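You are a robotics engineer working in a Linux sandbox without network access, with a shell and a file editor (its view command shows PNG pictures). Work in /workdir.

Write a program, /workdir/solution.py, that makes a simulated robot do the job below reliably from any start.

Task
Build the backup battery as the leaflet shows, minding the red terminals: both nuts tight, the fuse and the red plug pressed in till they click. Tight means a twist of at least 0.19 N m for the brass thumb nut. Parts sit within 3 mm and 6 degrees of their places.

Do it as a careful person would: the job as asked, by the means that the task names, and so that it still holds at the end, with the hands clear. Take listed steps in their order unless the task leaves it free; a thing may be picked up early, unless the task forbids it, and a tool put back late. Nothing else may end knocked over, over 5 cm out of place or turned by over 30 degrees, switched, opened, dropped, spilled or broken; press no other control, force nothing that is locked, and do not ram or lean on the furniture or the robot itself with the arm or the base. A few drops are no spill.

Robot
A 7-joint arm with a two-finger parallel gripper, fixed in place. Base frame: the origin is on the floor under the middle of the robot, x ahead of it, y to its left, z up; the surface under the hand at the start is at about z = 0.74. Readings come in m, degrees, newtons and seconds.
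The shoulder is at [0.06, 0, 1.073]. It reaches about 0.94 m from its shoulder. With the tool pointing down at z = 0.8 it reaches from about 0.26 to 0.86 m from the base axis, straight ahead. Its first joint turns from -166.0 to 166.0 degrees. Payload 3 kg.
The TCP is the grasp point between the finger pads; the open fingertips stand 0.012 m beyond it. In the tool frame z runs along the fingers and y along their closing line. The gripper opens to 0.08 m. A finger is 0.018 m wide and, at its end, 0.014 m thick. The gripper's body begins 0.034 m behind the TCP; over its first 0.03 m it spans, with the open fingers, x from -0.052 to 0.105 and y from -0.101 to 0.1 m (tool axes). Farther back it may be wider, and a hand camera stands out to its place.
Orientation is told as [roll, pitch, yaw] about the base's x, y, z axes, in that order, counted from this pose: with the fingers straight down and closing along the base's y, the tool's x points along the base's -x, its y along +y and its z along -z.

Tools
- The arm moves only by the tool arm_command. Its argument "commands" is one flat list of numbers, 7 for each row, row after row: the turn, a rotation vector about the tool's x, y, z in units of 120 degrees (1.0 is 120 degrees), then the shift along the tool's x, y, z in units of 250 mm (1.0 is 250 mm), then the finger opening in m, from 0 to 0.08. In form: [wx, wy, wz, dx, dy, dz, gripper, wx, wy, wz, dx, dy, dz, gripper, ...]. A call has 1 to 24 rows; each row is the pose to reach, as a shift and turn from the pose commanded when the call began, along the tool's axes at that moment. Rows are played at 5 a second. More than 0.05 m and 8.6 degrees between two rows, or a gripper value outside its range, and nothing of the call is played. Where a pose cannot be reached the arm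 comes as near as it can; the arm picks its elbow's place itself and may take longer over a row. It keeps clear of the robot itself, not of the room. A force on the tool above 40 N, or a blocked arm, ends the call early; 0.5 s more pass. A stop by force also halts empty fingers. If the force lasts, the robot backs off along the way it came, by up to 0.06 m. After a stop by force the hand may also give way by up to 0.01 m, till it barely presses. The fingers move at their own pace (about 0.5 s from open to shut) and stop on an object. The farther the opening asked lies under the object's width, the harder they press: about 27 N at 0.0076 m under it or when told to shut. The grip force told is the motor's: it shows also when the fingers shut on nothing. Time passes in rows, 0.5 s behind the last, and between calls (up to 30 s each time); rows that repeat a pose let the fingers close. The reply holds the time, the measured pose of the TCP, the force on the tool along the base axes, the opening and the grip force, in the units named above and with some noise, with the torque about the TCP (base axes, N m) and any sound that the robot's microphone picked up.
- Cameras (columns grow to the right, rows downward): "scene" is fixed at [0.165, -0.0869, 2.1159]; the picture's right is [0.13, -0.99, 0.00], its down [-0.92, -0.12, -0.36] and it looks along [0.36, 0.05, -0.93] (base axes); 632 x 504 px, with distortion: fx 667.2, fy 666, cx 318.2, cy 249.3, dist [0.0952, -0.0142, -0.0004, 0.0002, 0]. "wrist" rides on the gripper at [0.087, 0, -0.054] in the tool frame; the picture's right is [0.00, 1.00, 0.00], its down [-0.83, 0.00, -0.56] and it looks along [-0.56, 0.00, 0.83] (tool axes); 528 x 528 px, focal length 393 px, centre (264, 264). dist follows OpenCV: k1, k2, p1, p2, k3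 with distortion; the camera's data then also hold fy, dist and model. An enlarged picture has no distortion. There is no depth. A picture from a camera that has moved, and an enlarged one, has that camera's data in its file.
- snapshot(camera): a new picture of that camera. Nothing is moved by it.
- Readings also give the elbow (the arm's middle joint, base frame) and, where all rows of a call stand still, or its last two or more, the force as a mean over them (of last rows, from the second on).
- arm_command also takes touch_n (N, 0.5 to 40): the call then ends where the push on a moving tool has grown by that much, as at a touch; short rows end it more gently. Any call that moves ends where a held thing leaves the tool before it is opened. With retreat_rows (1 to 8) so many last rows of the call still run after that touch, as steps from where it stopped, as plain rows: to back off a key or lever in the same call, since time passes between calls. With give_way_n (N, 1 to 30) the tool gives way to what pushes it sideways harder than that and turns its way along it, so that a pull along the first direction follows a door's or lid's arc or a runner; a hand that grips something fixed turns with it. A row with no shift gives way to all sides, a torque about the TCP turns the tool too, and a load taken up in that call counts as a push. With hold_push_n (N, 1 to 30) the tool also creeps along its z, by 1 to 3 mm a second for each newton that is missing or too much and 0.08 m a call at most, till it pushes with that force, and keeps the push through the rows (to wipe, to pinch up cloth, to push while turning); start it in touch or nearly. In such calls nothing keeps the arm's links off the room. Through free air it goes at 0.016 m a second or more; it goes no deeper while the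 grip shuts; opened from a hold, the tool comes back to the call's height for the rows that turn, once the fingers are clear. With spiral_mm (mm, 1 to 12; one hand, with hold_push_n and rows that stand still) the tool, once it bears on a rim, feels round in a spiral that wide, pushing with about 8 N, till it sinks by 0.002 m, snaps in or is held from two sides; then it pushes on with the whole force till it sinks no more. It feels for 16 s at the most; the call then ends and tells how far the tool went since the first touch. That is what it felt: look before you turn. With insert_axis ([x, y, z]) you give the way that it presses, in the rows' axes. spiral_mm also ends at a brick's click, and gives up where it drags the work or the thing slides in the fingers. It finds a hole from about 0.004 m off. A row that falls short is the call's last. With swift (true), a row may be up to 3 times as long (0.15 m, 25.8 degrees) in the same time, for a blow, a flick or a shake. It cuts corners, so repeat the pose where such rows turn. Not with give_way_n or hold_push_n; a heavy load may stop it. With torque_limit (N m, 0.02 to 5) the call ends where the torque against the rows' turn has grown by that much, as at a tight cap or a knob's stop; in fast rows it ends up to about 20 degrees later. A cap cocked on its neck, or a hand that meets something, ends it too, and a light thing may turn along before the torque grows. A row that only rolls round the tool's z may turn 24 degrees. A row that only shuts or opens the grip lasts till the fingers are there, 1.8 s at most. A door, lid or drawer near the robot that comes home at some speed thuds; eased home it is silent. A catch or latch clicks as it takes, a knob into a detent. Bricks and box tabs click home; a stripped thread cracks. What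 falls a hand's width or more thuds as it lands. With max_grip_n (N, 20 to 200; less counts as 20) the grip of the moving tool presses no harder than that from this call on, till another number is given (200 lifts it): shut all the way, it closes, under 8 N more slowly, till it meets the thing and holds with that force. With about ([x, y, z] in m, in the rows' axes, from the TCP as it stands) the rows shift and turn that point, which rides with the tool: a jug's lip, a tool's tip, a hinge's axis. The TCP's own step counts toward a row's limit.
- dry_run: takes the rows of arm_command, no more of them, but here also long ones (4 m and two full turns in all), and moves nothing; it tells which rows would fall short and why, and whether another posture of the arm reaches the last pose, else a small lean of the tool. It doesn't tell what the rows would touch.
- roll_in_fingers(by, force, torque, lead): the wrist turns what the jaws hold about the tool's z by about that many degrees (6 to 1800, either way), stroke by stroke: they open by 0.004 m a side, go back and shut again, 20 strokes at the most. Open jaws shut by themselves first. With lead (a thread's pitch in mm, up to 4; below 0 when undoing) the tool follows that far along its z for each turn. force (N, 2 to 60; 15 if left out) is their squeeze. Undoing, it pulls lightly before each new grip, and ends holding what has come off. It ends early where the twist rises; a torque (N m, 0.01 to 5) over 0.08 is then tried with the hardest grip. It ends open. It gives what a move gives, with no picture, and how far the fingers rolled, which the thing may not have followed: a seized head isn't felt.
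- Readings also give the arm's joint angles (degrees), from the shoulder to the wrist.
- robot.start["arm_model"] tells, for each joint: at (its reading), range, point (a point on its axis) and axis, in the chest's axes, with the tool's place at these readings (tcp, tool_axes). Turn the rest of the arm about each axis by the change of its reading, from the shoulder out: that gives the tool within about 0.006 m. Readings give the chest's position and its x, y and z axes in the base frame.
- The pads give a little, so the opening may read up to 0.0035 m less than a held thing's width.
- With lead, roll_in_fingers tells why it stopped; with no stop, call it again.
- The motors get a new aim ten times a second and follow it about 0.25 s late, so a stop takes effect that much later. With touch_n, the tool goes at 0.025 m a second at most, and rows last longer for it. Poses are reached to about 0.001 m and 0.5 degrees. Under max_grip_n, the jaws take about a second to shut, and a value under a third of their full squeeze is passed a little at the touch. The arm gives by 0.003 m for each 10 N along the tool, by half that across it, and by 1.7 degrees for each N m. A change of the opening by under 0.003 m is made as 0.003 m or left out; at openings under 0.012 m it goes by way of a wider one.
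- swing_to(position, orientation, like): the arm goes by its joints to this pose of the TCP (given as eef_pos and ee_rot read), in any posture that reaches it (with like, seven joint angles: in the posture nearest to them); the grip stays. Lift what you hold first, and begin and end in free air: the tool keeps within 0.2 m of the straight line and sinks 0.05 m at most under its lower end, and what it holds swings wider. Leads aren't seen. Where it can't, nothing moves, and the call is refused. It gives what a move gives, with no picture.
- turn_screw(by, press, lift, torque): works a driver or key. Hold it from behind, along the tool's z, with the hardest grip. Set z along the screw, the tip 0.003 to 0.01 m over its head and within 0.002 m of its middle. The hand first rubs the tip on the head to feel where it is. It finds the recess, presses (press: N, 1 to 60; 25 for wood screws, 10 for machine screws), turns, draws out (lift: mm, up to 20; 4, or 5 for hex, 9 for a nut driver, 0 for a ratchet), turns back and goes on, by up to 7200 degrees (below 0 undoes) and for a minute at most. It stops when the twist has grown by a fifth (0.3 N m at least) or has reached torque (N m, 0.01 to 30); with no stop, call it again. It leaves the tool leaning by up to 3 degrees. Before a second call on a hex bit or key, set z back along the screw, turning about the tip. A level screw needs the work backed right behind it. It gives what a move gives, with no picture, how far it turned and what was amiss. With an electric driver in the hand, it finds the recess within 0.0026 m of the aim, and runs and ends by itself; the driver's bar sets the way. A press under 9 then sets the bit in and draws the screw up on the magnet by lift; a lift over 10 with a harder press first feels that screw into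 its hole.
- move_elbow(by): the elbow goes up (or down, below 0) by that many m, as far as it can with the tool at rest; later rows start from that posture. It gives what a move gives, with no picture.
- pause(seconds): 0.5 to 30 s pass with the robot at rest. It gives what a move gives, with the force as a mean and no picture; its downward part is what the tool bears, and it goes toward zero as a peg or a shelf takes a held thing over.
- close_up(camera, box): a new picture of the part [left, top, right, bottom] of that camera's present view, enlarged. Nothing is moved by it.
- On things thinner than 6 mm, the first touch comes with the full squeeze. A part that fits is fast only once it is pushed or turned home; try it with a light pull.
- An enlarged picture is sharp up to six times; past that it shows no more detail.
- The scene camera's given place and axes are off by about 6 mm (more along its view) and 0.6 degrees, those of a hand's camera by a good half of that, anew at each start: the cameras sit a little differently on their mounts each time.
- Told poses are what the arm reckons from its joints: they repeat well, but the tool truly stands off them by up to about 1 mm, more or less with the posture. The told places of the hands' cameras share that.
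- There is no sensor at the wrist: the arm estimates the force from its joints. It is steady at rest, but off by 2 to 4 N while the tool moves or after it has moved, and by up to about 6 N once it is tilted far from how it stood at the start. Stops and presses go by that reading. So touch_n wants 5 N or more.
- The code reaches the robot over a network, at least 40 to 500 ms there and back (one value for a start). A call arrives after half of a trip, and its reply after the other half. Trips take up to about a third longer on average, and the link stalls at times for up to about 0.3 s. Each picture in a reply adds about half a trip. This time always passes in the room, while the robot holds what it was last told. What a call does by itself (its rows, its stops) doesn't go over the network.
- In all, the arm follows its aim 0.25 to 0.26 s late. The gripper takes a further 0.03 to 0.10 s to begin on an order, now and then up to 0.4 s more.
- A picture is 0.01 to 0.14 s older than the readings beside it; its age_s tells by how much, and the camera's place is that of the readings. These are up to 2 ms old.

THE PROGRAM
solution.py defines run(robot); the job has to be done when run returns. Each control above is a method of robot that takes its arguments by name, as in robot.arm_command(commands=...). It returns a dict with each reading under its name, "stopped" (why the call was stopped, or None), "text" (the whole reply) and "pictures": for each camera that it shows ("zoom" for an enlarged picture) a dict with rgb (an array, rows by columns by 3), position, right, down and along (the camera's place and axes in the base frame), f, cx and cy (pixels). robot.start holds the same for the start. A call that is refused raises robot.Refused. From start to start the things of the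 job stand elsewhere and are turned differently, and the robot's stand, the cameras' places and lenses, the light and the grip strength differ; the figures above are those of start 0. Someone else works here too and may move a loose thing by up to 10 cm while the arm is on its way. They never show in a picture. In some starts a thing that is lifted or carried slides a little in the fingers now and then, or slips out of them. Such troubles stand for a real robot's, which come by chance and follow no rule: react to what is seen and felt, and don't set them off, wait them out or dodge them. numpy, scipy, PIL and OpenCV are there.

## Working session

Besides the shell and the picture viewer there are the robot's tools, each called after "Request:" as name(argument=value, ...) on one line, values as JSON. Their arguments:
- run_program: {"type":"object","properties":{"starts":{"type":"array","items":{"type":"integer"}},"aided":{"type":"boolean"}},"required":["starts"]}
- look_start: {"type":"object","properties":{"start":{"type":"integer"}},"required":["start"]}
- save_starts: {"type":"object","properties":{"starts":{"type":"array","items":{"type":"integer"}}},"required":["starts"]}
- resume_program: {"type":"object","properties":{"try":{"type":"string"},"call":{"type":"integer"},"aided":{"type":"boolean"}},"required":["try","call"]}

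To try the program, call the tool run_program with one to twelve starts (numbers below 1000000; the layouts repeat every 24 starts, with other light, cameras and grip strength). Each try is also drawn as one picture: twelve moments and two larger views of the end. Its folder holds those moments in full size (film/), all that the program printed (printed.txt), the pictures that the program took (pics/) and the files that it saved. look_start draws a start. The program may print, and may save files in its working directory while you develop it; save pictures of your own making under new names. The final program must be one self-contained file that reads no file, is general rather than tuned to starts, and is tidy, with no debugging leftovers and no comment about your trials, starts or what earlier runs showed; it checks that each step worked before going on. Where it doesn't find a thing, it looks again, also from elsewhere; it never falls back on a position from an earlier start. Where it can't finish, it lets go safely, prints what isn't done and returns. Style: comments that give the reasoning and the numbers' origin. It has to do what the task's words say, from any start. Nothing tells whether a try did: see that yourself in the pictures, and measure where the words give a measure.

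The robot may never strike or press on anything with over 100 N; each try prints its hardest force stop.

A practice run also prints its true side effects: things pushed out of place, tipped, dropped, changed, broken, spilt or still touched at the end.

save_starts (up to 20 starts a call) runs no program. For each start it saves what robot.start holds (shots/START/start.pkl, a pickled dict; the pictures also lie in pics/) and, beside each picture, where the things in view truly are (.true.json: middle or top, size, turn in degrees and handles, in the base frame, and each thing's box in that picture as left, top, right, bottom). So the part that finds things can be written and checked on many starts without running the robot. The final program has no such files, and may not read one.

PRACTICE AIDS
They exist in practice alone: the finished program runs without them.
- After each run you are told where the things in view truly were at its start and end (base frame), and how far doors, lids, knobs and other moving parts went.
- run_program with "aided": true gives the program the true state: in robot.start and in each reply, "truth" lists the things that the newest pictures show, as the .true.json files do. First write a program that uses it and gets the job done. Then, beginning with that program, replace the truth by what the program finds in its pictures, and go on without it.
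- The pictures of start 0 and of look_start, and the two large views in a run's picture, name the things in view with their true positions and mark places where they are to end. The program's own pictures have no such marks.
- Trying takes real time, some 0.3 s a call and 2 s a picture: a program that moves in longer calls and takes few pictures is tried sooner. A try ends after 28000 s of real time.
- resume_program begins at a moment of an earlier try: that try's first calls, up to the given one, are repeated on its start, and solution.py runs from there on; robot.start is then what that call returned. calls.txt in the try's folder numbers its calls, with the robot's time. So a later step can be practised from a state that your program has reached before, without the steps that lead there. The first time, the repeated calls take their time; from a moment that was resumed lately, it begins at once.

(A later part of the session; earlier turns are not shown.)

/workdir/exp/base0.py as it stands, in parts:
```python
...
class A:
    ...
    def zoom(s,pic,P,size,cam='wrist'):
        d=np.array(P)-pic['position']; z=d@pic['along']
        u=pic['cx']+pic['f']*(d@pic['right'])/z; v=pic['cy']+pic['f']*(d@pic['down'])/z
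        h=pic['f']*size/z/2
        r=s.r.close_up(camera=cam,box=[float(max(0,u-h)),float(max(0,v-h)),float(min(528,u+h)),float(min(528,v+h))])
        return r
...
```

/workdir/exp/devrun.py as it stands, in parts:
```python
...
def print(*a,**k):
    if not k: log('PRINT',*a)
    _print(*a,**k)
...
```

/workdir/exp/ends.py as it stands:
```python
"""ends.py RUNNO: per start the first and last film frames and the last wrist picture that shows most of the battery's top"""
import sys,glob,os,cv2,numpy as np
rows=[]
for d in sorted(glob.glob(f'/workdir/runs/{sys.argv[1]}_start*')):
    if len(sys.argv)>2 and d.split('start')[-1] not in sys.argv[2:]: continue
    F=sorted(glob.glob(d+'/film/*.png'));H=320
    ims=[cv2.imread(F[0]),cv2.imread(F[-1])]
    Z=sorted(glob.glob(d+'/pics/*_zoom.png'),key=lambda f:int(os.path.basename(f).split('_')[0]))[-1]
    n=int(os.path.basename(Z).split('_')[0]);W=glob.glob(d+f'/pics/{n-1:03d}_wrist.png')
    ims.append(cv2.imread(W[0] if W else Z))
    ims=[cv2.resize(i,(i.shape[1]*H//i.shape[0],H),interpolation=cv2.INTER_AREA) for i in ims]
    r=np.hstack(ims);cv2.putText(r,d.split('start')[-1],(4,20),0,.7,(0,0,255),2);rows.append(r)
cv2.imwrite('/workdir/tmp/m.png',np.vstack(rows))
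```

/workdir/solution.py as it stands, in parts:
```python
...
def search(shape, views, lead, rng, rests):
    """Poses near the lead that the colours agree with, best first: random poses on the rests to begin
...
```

Request:
run_program(starts=[282,283,284,285,286,287])

```text
start 282: the program ran to its end; ended at 2425 s after 1414 calls; force stops 0; side effects: none; picture: runs/069_start282/film.png
truly, at the start (base frame, m): battery frame middle [0.368, 0.42, 0.821], turned -39.0 degrees; blue battery cell middle [0.295, 0.838, 0.79], turned 157.0 degrees; blue battery cell middle [0.195, 0.436, 0.79], turned -85.0 degrees; blue battery cell middle [0.477, 0.562, 0.79], turned 78.0 degrees; blue battery cell middle [0.429, 0.77, 0.79], turned 156.0 degrees; green cell divider middle [0.305, 0.698, 0.796], turned -57.0 degrees; orange cell link middle [0.489, 0.632, 0.753], turned 118.0 degrees; green cell divider middle [0.328, 0.662, 0.796], turned -57.0 degrees; orange cell link middle [0.538, 0.326, 0.747], turned 31.0 degrees; green cell divider middle [0.349, 0.631, 0.796], turned -57.0 degrees; orange cell link middle [0.607, 0.173, 0.753], turned 98.0 degrees; black battery lid middle [0.72, 0.573, 0.781], turned 117.0 degrees; brass thumb nut middle [0.465, 0.251, 0.748], turned -150.0 degrees; brass thumb nut middle [0.716, 0.302, 0.748], turned 69.0 degrees; yellow fuse middle [0.806, 0.338, 0.744], turned 98.0 degrees; red isolator plug middle [0.574, 0.547, 0.749], turned 71.0 degrees
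truly, at the end (base frame, m): battery frame middle [0.368, 0.421, 0.821], turned -40.0 degrees; blue battery cell middle [0.38, 0.411, 0.799], turned -40.0 degrees; blue battery cell middle [0.356, 0.431, 0.799], turned 139.0 degrees; blue battery cell middle [0.333, 0.451, 0.799], turned -41.0 degrees; blue battery cell middle [0.403, 0.391, 0.799], turned 140.0 degrees; orange cell link middle [0.38, 0.436, 0.853], turned 140.0 degrees; black battery lid middle [0.368, 0.421, 0.878], turned -40.0 degrees; brass thumb nut middle [0.42, 0.376, 0.893], turned -17.0 degrees; brass thumb nut middle [0.315, 0.465, 0.893], turned 164.0 degrees; yellow fuse middle [0.341, 0.445, 0.903], turned 140.0 degrees; red isolator plug middle [0.396, 0.398, 0.906], turned -36.0 degrees; fuse block middle [0.661, 0.279, 0.748], turned -45.0 degrees; link board middle [0.593, 0.402, 0.747], turned -71.0 degrees; lid rest middle [0.714, 0.491, 0.756], turned -65.0 degrees
cell 3: the cell slipped out of the fingers
the right front link: the link slipped out of the fingers
the right front link: the grip on the link failed
the right front link: the grip on the link failed
the right front link: the link has shifted in the fingers
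the fuse: the fuse lies otherwise than it seemed
the fuse: it won't go in
the fuse: it won't go into the holder
the fuse: it won't go into the holder
The battery is built.

start 283: the program ran to its end; ended at 1595 s after 983 calls; force stops 0; side effects: none; picture: runs/069_start283/film.png
truly, at the start (base frame, m): battery frame middle [0.673, 0.005, 0.821], turned -96.0 degrees; blue battery cell middle [0.56, 0.115, 0.79], turned 76.0 degrees; blue battery cell middle [0.459, 0.294, 0.79], turned -83.0 degrees; blue battery cell middle [0.801, 0.075, 0.79], turned -152.0 degrees; blue battery cell middle [0.757, 0.347, 0.79], turned 99.0 degrees; green cell divider middle [0.707, 0.281, 0.796], turned -115.0 degrees; orange cell link middle [0.46, 0.041, 0.753], turned 179.0 degrees; green cell divider middle [0.689, 0.242, 0.796], turned -115.0 degrees; orange cell link middle [0.346, -0.237, 0.753], turned -83.0 degrees; green cell divider middle [0.673, 0.208, 0.796], turned -115.0 degrees; orange cell link middle [0.462, -0.276, 0.753], turned -137.0 degrees; black battery lid middle [0.749, -0.309, 0.781], turned 91.0 degrees; brass thumb nut middle [0.372, -0.227, 0.748], turned 69.0 degrees; brass thumb nut middle [0.498, -0.017, 0.748], turned -171.0 degrees; yellow fuse middle [0.641, -0.392, 0.744], turned -56.0 degrees; red isolator plug middle [0.781, -0.093, 0.749], turned 124.0 degrees
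truly, at the end (base frame, m): battery frame middle [0.669, 0.007, 0.821], turned -96.0 degrees; black battery lid middle [0.67, 0.006, 0.878], turned -96.0 degrees; brass thumb nut middle [0.661, -0.062, 0.893], turned -62.0 degrees; brass thumb nut middle [0.677, 0.075, 0.893], turned -58.0 degrees; yellow fuse middle [0.675, 0.042, 0.903], turned -96.0 degrees; red isolator plug middle [0.666, -0.03, 0.906], turned -96.0 degrees; link board middle [0.58, -0.16, 0.747], turned -90.0 degrees; lid rest middle [0.703, -0.233, 0.756], turned -85.0 degrees; fuse block middle [0.615, -0.27, 0.748], turned -90.0 degrees
cell 4: the cell has slid almost out of the fingers
the lid: the lid lies otherwise than it seemed
the lid: the lid lies otherwise than it seemed
The battery is built.

start 284: the program ran to its end; ended at 1367 s after 1009 calls; force stops 0; side effects: none; picture: runs/069_start284/film.png
truly, at the start (base frame, m): battery frame middle [0.453, 0.066, 0.821], turned 49.0 degrees; blue battery cell middle [0.66, 0.042, 0.79], turned 88.0 degrees; blue battery cell middle [0.542, 0.34, 0.79], turned -67.0 degrees; blue battery cell middle [0.79, 0.094, 0.79], turned -170.0 degrees; blue battery cell middle [0.749, 0.268, 0.79], turned -149.0 degrees; green cell divider middle [0.618, 0.277, 0.796], turned -86.0 degrees; orange cell link middle [0.633, 0.12, 0.753], turned 25.0 degrees; green cell divider middle [0.621, 0.235, 0.796], turned -86.0 degrees; orange cell link middle [0.625, -0.029, 0.753], turned -8.0 degrees; green cell divider middle [0.623, 0.197, 0.796], turned -86.0 degrees; orange cell link middle [0.485, -0.22, 0.753], turned -115.0 degrees; black battery lid middle [0.931, -0.134, 0.764], turned 152.0 degrees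; brass thumb nut middle [0.706, -0.093, 0.748], turned -67.0 degrees; brass thumb nut middle [0.733, -0.317, 0.748], turned 69.0 degrees; yellow fuse middle [0.745, -0.019, 0.744], turned 58.0 degrees; red isolator plug middle [0.622, -0.362, 0.749], turned 79.0 degrees
truly, at the end (base frame, m): battery frame middle [0.445, 0.071, 0.821], turned 47.0 degrees; black battery lid middle [0.445, 0.071, 0.878], turned 47.0 degrees; brass thumb nut middle [0.492, 0.121, 0.893], turned 148.0 degrees; brass thumb nut middle [0.398, 0.021, 0.893], turned -57.0 degrees; yellow fuse middle [0.42, 0.045, 0.903], turned 47.0 degrees; red isolator plug middle [0.469, 0.098, 0.906], turned 47.0 degrees; link board middle [0.58, -0.16, 0.747], turned -90.0 degrees; fuse block middle [0.615, -0.27, 0.748], turned -90.0 degrees; lid rest middle [0.831, -0.158, 0.756], turned -56.0 degrees
the right nut: the nut seems to have been moved
the right nut: the nut isn't where it was
The battery is built.

start 285: the program ran to its end; ended at 1617 s after 1173 calls; force stops 0; side effects: none; picture: runs/069_start285/film.png
truly, at the start (base frame, m): battery frame middle [0.6, 0.496, 0.821], turned -46.0 degrees; blue battery cell middle [0.475, 0.422, 0.79], turned 161.0 degrees; blue battery cell middle [0.394, 0.443, 0.79], turned 27.0 degrees; blue battery cell middle [0.363, 0.716, 0.79], turned -160.0 degrees; blue battery cell middle [0.307, 0.649, 0.79], turned 52.0 degrees; green cell divider middle [0.463, 0.685, 0.796], turned -62.0 degrees; orange cell link middle [0.852, 0.316, 0.763], turned -98.0 degrees; green cell divider middle [0.483, 0.647, 0.796], turned -62.0 degrees; orange cell link middle [0.771, 0.358, 0.759], turned -123.0 degrees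; green cell divider middle [0.5, 0.614, 0.796], turned -62.0 degrees; orange cell link middle [0.63, 0.252, 0.753], turned -115.0 degrees; black battery lid middle [0.822, 0.488, 0.781], turned 152.0 degrees; brass thumb nut middle [0.609, 0.324, 0.748], turned -118.0 degrees; brass thumb nut middle [0.788, 0.16, 0.748], turned -89.0 degrees; yellow fuse middle [0.565, 0.362, 0.744], turned -175.0 degrees; red isolator plug middle [0.629, 0.177, 0.749], turned -140.0 degrees
truly, at the end (base frame, m): battery frame middle [0.603, 0.5, 0.821], turned -50.0 degrees; blue battery cell middle [0.613, 0.489, 0.799], turned -50.0 degrees; blue battery cell middle [0.633, 0.466, 0.799], turned 130.0 degrees; blue battery cell middle [0.594, 0.512, 0.799], turned 129.0 degrees; blue battery cell middle [0.574, 0.536, 0.799], turned -51.0 degrees; black battery lid middle [0.604, 0.501, 0.878], turned -50.0 degrees; brass thumb nut middle [0.647, 0.447, 0.893], turned -119.0 degrees; brass thumb nut middle [0.559, 0.553, 0.893], turned 61.0 degrees; yellow fuse middle [0.581, 0.529, 0.903], turned 130.0 degrees; red isolator plug middle [0.627, 0.473, 0.906], turned -50.0 degrees; link board middle [0.734, 0.355, 0.747], turned -45.0 degrees; fuse block middle [0.834, 0.28, 0.748], turned -23.0 degrees; lid rest middle [0.861, 0.415, 0.756], turned -40.0 degrees
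cell 2: the cell slipped out of the fingers
cell 2: the cell slipped out of the fingers
the rear link: the link slipped out of the fingers
the right front link: the link slipped out of the fingers
The battery is built.

start 286: the program ran to its end; ended at 1619 s after 997 calls; force stops 0; side effects: none; picture: runs/069_start286/film.png
truly, at the start (base frame, m): battery frame middle [0.69, 0.232, 0.821], turned -150.0 degrees; blue battery cell middle [0.71, 0.568, 0.79], turned -78.0 degrees; blue battery cell middle [0.447, 0.168, 0.79], turned -76.0 degrees; blue battery cell middle [0.439, 0.633, 0.79], turned 19.0 degrees; blue battery cell middle [0.537, 0.359, 0.79], turned -86.0 degrees; green cell divider middle [0.715, 0.46, 0.796], turned -77.0 degrees; orange cell link middle [0.493, 0.084, 0.753], turned -27.0 degrees; green cell divider middle [0.725, 0.419, 0.796], turned -77.0 degrees; orange cell link middle [0.44, 0.313, 0.753], turned 99.0 degrees; green cell divider middle [0.734, 0.382, 0.796], turned -77.0 degrees; orange cell link middle [0.536, -0.122, 0.763], turned 19.0 degrees; black battery lid middle [0.362, -0.065, 0.764], turned -87.0 degrees; brass thumb nut middle [0.734, 0.092, 0.748], turned -56.0 degrees; brass thumb nut middle [0.544, 0.13, 0.748], turned 97.0 degrees; yellow fuse middle [0.494, -0.192, 0.744], turned 42.0 degrees; red isolator plug middle [0.715, -0.172, 0.749], turned 56.0 degrees
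truly, at the end (base frame, m): battery frame middle [0.688, 0.235, 0.821], turned -150.0 degrees; black battery lid middle [0.688, 0.234, 0.878], turned -150.0 degrees; brass thumb nut middle [0.629, 0.2, 0.893], turned -143.0 degrees; brass thumb nut middle [0.748, 0.269, 0.893], turned 96.0 degrees; yellow fuse middle [0.719, 0.252, 0.903], turned 30.0 degrees; red isolator plug middle [0.657, 0.216, 0.906], turned -149.0 degrees; lid rest middle [0.715, -0.025, 0.756], turned -90.0 degrees; fuse block middle [0.568, -0.104, 0.748], turned -73.0 degrees; link board middle [0.58, 0.04, 0.747], turned -90.0 degrees
The battery is built.

start 287: the program ran to its end; ended at 1432 s after 1030 calls; force stops 0; side effects: none; picture: runs/069_start287/film.png
truly, at the start (base frame, m): battery frame middle [0.631, 0.017, 0.821], turned -96.0 degrees; blue battery cell middle [0.739, 0.014, 0.79], turned -129.0 degrees; blue battery cell middle [0.466, 0.152, 0.79], turned -1.0 degrees; blue battery cell middle [0.44, 0.072, 0.79], turned -83.0 degrees; blue battery cell middle [0.382, 0.312, 0.79], turned -124.0 degrees; green cell divider middle [0.609, 0.266, 0.796], turned -95.0 degrees; orange cell link middle [0.472, -0.142, 0.753], turned -12.0 degrees; green cell divider middle [0.606, 0.223, 0.796], turned -95.0 degrees; orange cell link middle [0.483, 0.012, 0.753], turned -37.0 degrees; green cell divider middle [0.603, 0.186, 0.796], turned -95.0 degrees; orange cell link middle [0.624, -0.38, 0.753], turned 128.0 degrees; black battery lid middle [0.794, -0.249, 0.777], turned -114.0 degrees; brass thumb nut middle [0.454, -0.166, 0.748], turned 83.0 degrees; brass thumb nut middle [0.444, -0.32, 0.748], turned -177.0 degrees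; yellow fuse middle [0.764, -0.049, 0.744], turned 0.0 degrees; red isolator plug middle [0.507, -0.32, 0.749], turned -101.0 degrees
truly, at the end (base frame, m): black battery lid middle [0.622, 0.017, 0.878], turned -96.0 degrees; brass thumb nut middle [0.615, -0.051, 0.893], turned 167.0 degrees; brass thumb nut middle [0.63, 0.086, 0.893], turned -160.0 degrees; red isolator plug middle [0.618, -0.019, 0.906], turned -97.0 degrees; link board middle [0.58, -0.16, 0.747], turned -90.0 degrees; fuse block middle [0.615, -0.27, 0.748], turned -90.0 degrees; lid rest middle [0.715, -0.225, 0.756], turned -90.0 degrees
cell 1: the cell slipped out of the fingers
the fuse: the fuse isn't where it was
the fuse: the fuse isn't where it was
The battery is built.
```

```bash
cd /workdir && md5sum solution.py runs/069_start287/solution.py runs/068_start277/solution.py && python3 exp/ends.py 069
```

```text
3ef07c3b8904c36d486cd5064c2e14c7  solution.py
3ef07c3b8904c36d486cd5064c2e14c7  runs/069_start287/solution.py
3ef07c3b8904c36d486cd5064c2e14c7  runs/068_start277/solution.py
```

View /workdir/tmp/m.png

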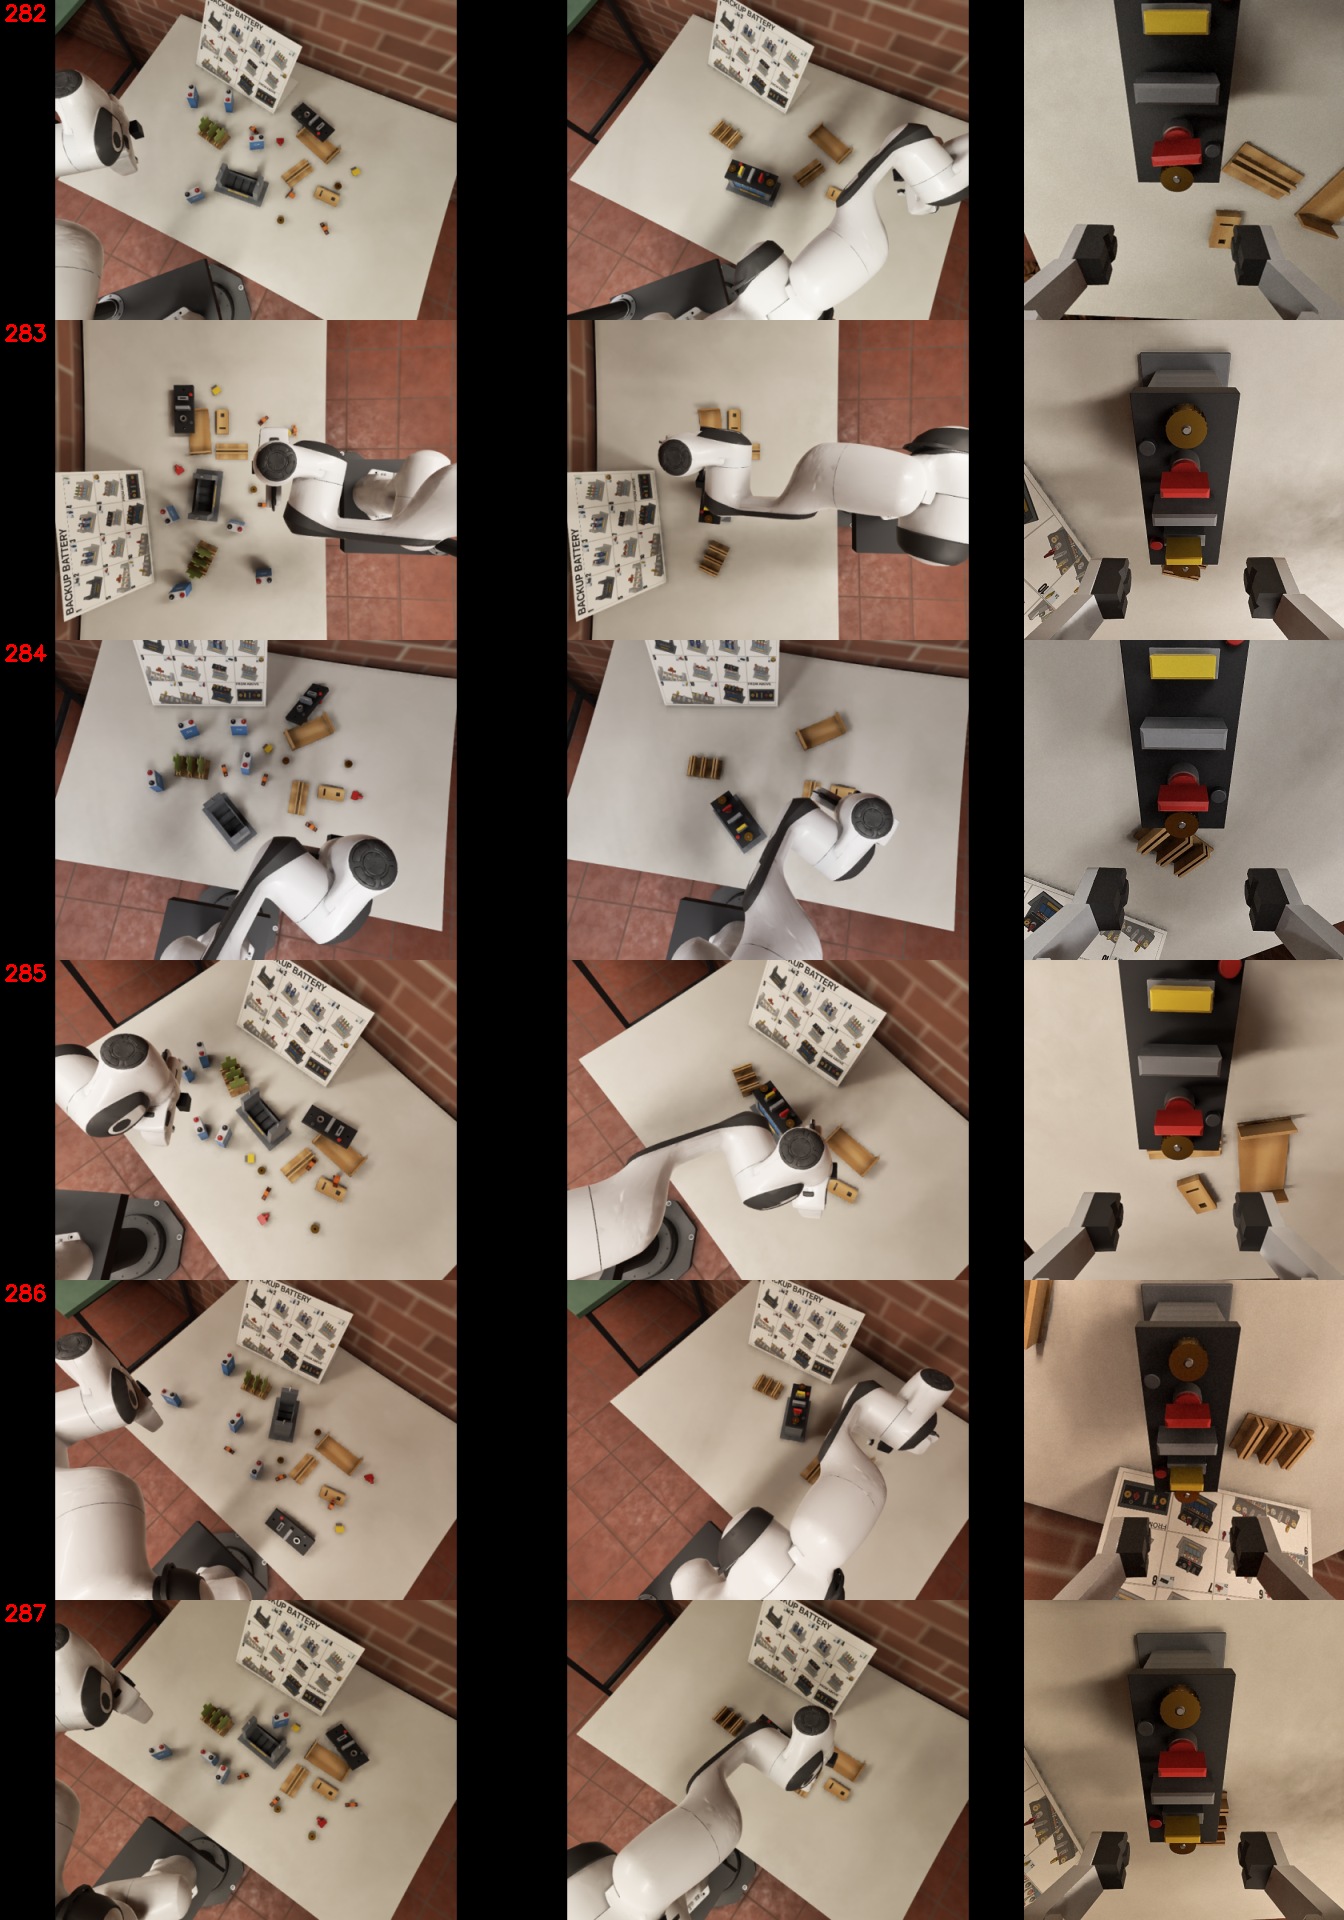

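```bash
cd /workdir && cat exp/underlid.py && python3 exp/underlid.py 068 069 && cp tmp/m.png tmp/under.png && python3 - <<'E'
import glob,os,cv2,numpy as np
ims=[]
for s in('069_start283','069_start287'):
    fs=sorted(glob.glob(f'runs/{s}/pics/*wrist.png'),key=lambda f:int(os.path.basename(f).split('_')[0]))
    zs=sorted(glob.glob(f'runs/{s}/pics/*zoom.png'),key=lambda f:int(os.path.basename(f).split('_')[0]))
    print(s,[os.path.basename(z) for z in zs[-30:]])
E
awk '$2>1050' runs/069_start287/calls.txt | grep -E "close_up" | tr '\n' ';' | cut -c1-1800
```

```text
"""underlid.py RUNNO...: the last enlarged picture of each run that shows dividers and links together"""
import sys,glob,os,cv2,numpy as np
ims=[]
for no in sys.argv[1:]:
  for d in sorted(glob.glob(f'/workdir/runs/{no}_start*')):
    fs=sorted(glob.glob(d+'/pics/*zoom.png'),key=lambda f:int(os.path.basename(f).split('_')[0]));good=[]
    for f in fs[len(fs)//3:]:
        im=cv2.imread(f);h=cv2.cvtColor(cv2.resize(im,(132,132)),cv2.COLOR_BGR2HSV).astype(int);H,S,V=h[...,0],h[...,1],h[...,2]
        green=((H>27)&(H<50)&(S>90)&(V>50)).mean();orange=((H>4)&(H<13)&(S>185)&(V>130)).mean();black=(V<60).mean()
        if green>.012 and orange>.03 and black<.3: good.append(f)
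    im=cv2.resize(cv2.imread(good[-1]),(320,320),interpolation=cv2.INTER_AREA) if good else np.zeros((320,320,3),np.uint8)
    cv2.putText(im,d.split('start')[-1]+' '+(os.path.basename(good[-1])[:4] if good else ''),(4,18),0,.6,(255,0,255),2);ims.append(im)
while len(ims)%5: ims.append(np.zeros_like(ims[0]))
cv2.imwrite('/workdir/tmp/m.png',np.vstack([np.hstack(ims[k:k+5]) for k in range(0,len(ims),5)]))
069_start283 ['803_zoom.png', '805_zoom.png', '831_zoom.png', '845_zoom.png', '852_zoom.png', '855_zoom.png', '862_zoom.png', '867_zoom.png', '870_zoom.png', '873_zoom.png', '884_zoom.png', '887_zoom.png', '894_zoom.png', '899_zoom.png', '902_zoom.png', '910_zoom.png', '924_zoom.png', '926_zoom.png', '931_zoom.png', '934_zoom.png', '941_zoom.png', '946_zoom.png', '959_zoom.png', '962_zoom.png', '969_zoom.png', '974_zoom.png', '977_zoom.png', '982_zoom.png', '987_zoom.png', '1008_zoom.png']
069_start287 ['783_zoom.png', '797_zoom.png', '810_zoom.png', '824_zoom.png', '837_zoom.png', '839_zoom.png', '865_zoom.png', '879_zoom.png', '885_zoom.png', '888_zoom.png', '895_zoom.png', '900_zoom.png', '913_zoom.png', '928_zoom.png', '943_zoom.png', '946_zoom.png', '953_zoom.png', '959_zoom.png', '962_zoom.png', '973_zoom.png', '978_zoom.png', '996_zoom.png', '1001_zoom.png', '1004_zoom.png', '1011_zoom.png', '1016_zoom.png', '1020_zoom.png', '1029_zoom.png', '1034_zoom.png', '1052_zoom.png']
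756 1060.6 s close_up;769 1084.9 s close_up;782 1109.8 s close_up;784 1111.9 s close_up;809 1143.0 s close_up;823 1159.0 s close_up;829 1172.1 s close_up;832 1175.8 s close_up;839 1184.0 s close_up;844 1193.7 s close_up;856 1208.8 s close_up;871 1230.0 s close_up;886 1251.8 s close_up;889 1256.0 s close_up;896 1264.5 s close_up;901 1273.9 s close_up;904 1276.7 s close_up;915 1285.8 s close_up;920 1290.5 s close_up;938 1311.1 s close_up;943 1317.0 s close_up;946 1321.2 s close_up;953 1330.0 s close_up;958 1339.3 s close_up;961 1342.8 s close_up;970 1350.3 s close_up;975 1355.3 s close_up;993 1376.2 s close_up;
```

View /workdir/tmp/under.png

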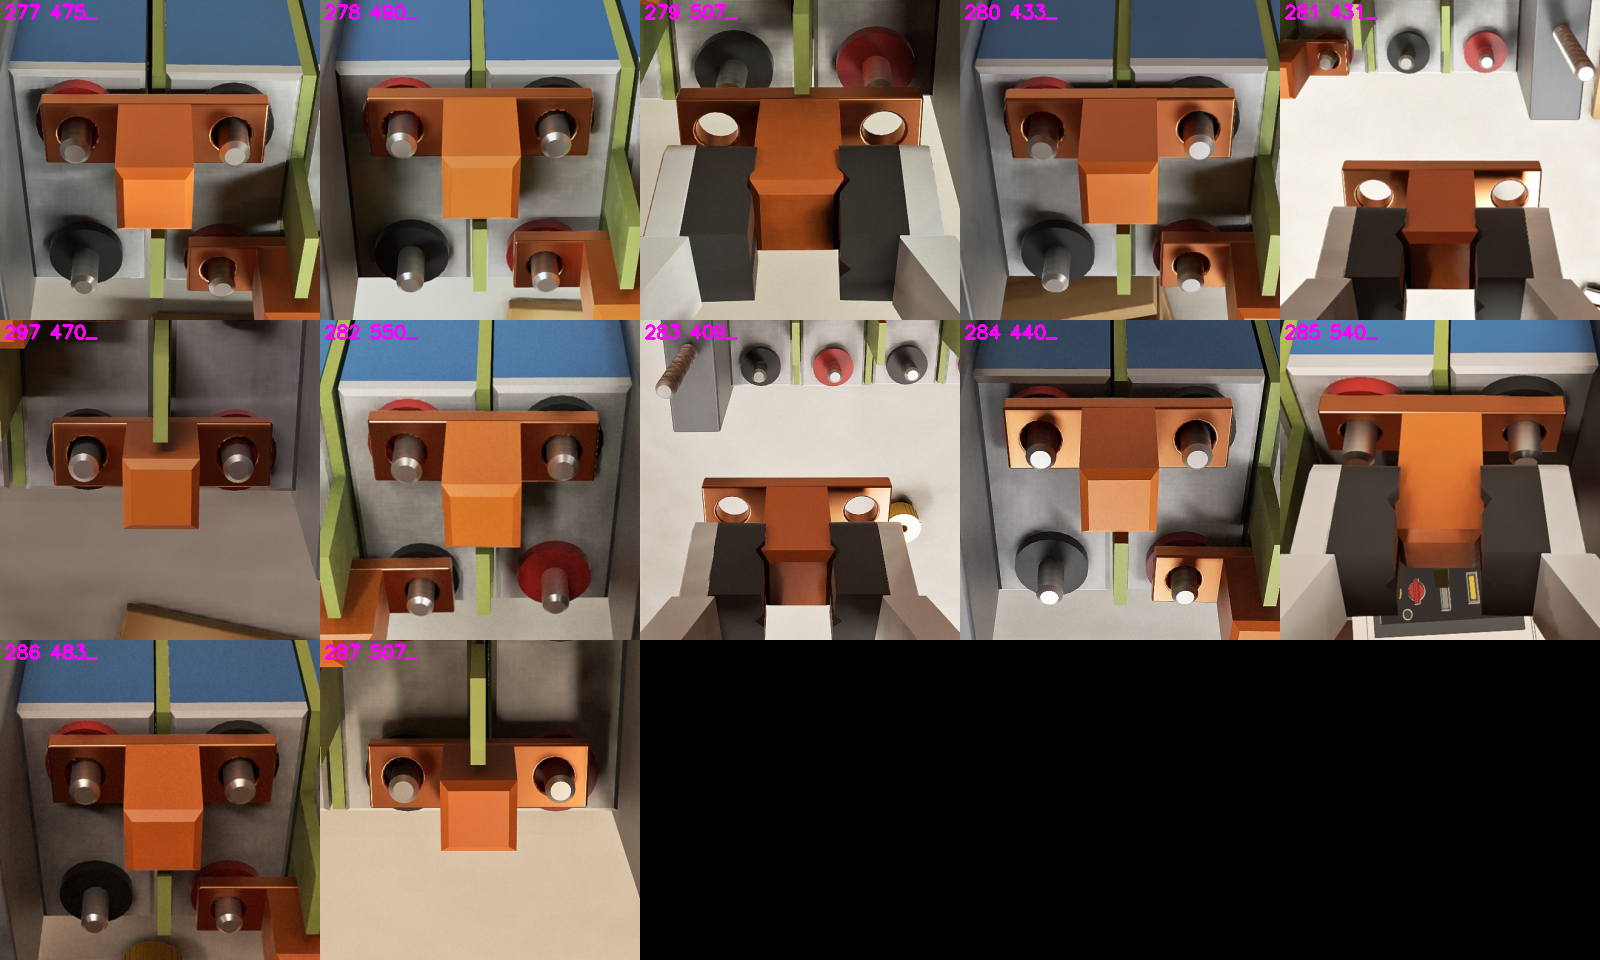

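```bash
cd /workdir && python3 - <<'E'
import cv2,numpy as np,glob,os
def im(p,t):
    a=cv2.resize(cv2.imread(p),(400,400),interpolation=cv2.INTER_AREA);cv2.putText(a,t,(4,18),0,.6,(255,0,255),2);return a
A=[im(f'runs/069_start287/pics/{n}_zoom.png',f'287 {n}') for n in(973,978,996)]
def crop(s):
    z=sorted(glob.glob(f'runs/{s}/pics/*zoom.png'),key=lambda f:int(os.path.basename(f).split('_')[0]))[-1]
    n=int(os.path.basename(z).split('_')[0])-1
    a=cv2.imread(f'runs/{s}/pics/{n}_wrist.png')
    return a
B=[cv2.resize(crop(s),(600,600),interpolation=cv2.INTER_CUBIC) for s in('069_start283','069_start287')]
cv2.imwrite('tmp/m.png',np.vstack([np.hstack(A),np.hstack(B)]))
E
```

```text
(no output)
```

View /workdir/tmp/m.png

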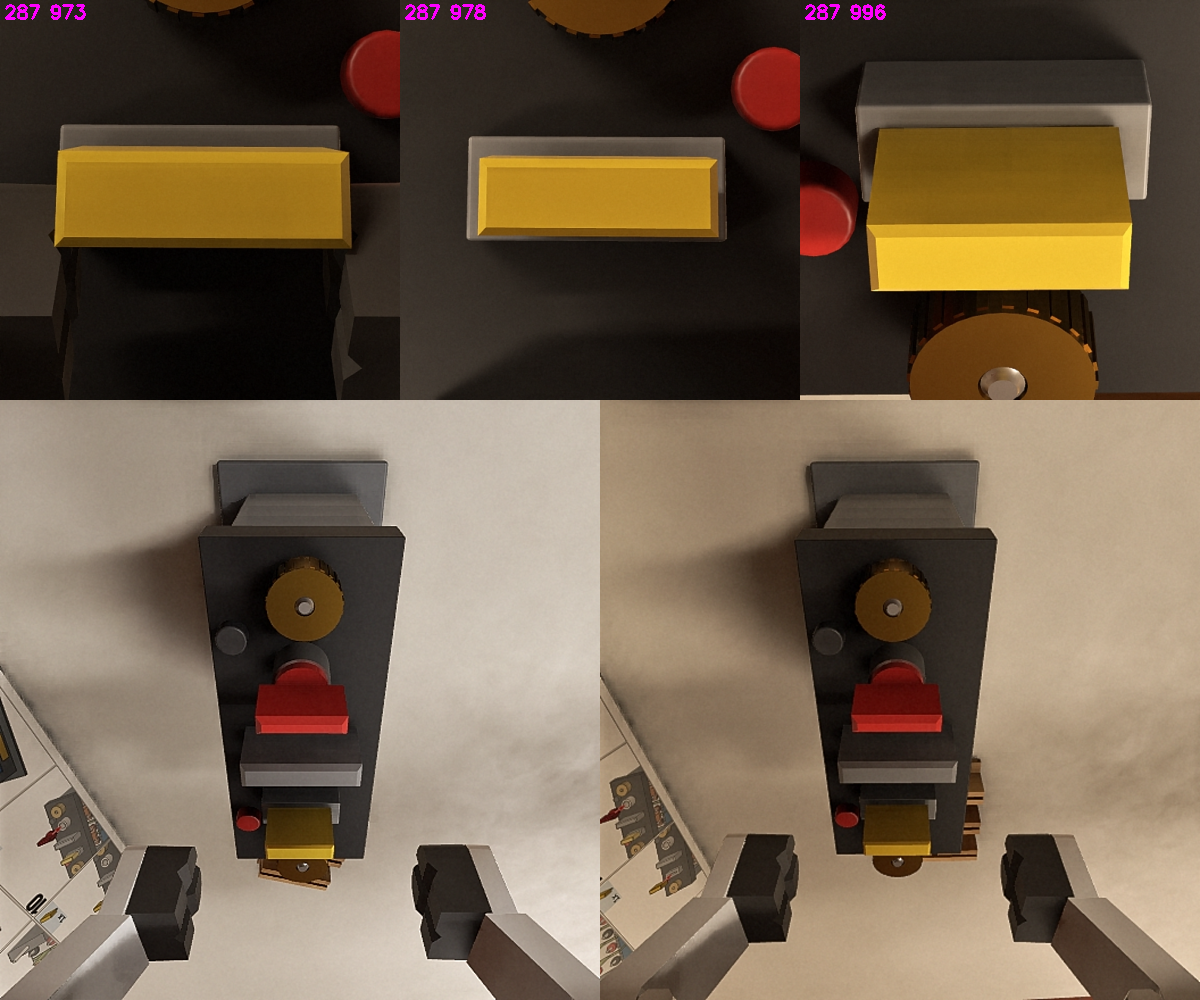

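```bash
cd /workdir && sed -n 1,40p solution.py && python3 - <<'E'
import ast,io,re,tokenize
src=open('solution.py').read()
text=[(t.start[0],t.string) for t in tokenize.generate_tokens(io.StringIO(src).readline) if t.type==tokenize.COMMENT or t.type==tokenize.STRING and t.string.startswith('"""')]
pat=re.compile(r'\b(trials?|starts?|runs?|layouts?|tested|tests?|practice|earlier|truth|debug|todo|showed|observed|measured|seed)\b',re.I)
print(len(text),'comments and docstrings')
for n,s in text:
    if pat.search(s): print(n,' '.join(s.split())[:230])
tree=ast.parse(src)
print('calls:',sorted({n.func.id for n in ast.walk(tree) if isinstance(n,ast.Call) and isinstance(n.func,ast.Name)}&{'open','exec','eval','input','breakpoint'}))
words=re.findall(r'\w+',src)
print('unused defs:',[n.name for n in ast.walk(tree) if isinstance(n,(ast.FunctionDef,ast.ClassDef)) and words.count(n.name)<2])
E
grep -n -E "print\(|sleep|\.load\(\"|np\.load|imread|imwrite" solution.py | cut -c1-150; md5sum solution.py
```

```text
"""Builds the backup battery as its leaflet shows: four cells, three dividers, three links, the lid,
two thumb nuts, the fuse and the plug.

Every thing on the table has a model of boxes and pegs. The hand camera finds it by its colours, and
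its edges give its pose to about half a millimetre, on the table, in the fingers and in its seat. For each
part the planner picks a grip that has room at both ends of the way, or else a chain of grips with
put-downs between them. Whatever goes amiss raises a Setback, upon which things are looked at anew.
"""
import copy
import itertools
from contextlib import contextmanager
from functools import cached_property

import cv2
import numpy as np
from scipy import ndimage
from scipy.spatial import ConvexHull, KDTree
from scipy.spatial.transform import Rotation

MM = 0.001
TABLE = 0.74
UP = np.array([0.0, 0.0, 1.0])
DOWN = np.diag([-1.0, 1.0, -1.0])  # the tool's axes at roll = pitch = yaw = 0


# ---------------------------------------------------------------- poses

def unit(v):
    v = np.asarray(v, float)
    return v / np.maximum(np.linalg.norm(v, axis=-1, keepdims=True), 1e-12)


def turn(rotvec):
    return Rotation.from_rotvec(rotvec).as_matrix()


def rx(deg):
    return turn([np.radians(deg), 0, 0])


318 comments and docstrings
114 """The arm as robot.start["arm_model"] gives it; works on batches of postures (degrees)."""
191 # correlations, measured on pictures of the parts in light and shade.
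450 # Sizes in mm, measured on enlarged pictures from several sides. Each part has its origin at the
451 # middle of its foot and stands as in the finished battery: x runs along the frame, to the right
1718 """Where a part belongs: its pose in the frame's axes (mm), and the earlier parts that it fits to (0 is the frame, 1 the first cell put in, and so on). At the height gate over the seat it first meets them; at the height stop it co
2168 # with little run-up the pads meet it gently
2533 """Run the nut down and tighten it. The strokes keep within 35 degrees of the frame's y, where the fingers clear the sockets, and their tips stay 8 mm over the nut's foot, above the terminals' caps."""
calls: []
unused defs: ['__add__']
2267:                print(f"the battery: {setback}")
2512:                print(f"{seat.label}: {setback}")
2625:                print(f"{seat.label}: {setback}")
2663:                    print(f"the {aid.name}: {setback}")
2687:            print(f"Given up: {trouble}.")
2689:    print(f"Not done: {', '.join(missing)}." if missing else "The battery is built.")
3ef07c3b8904c36d486cd5064c2e14c7  solution.py
```

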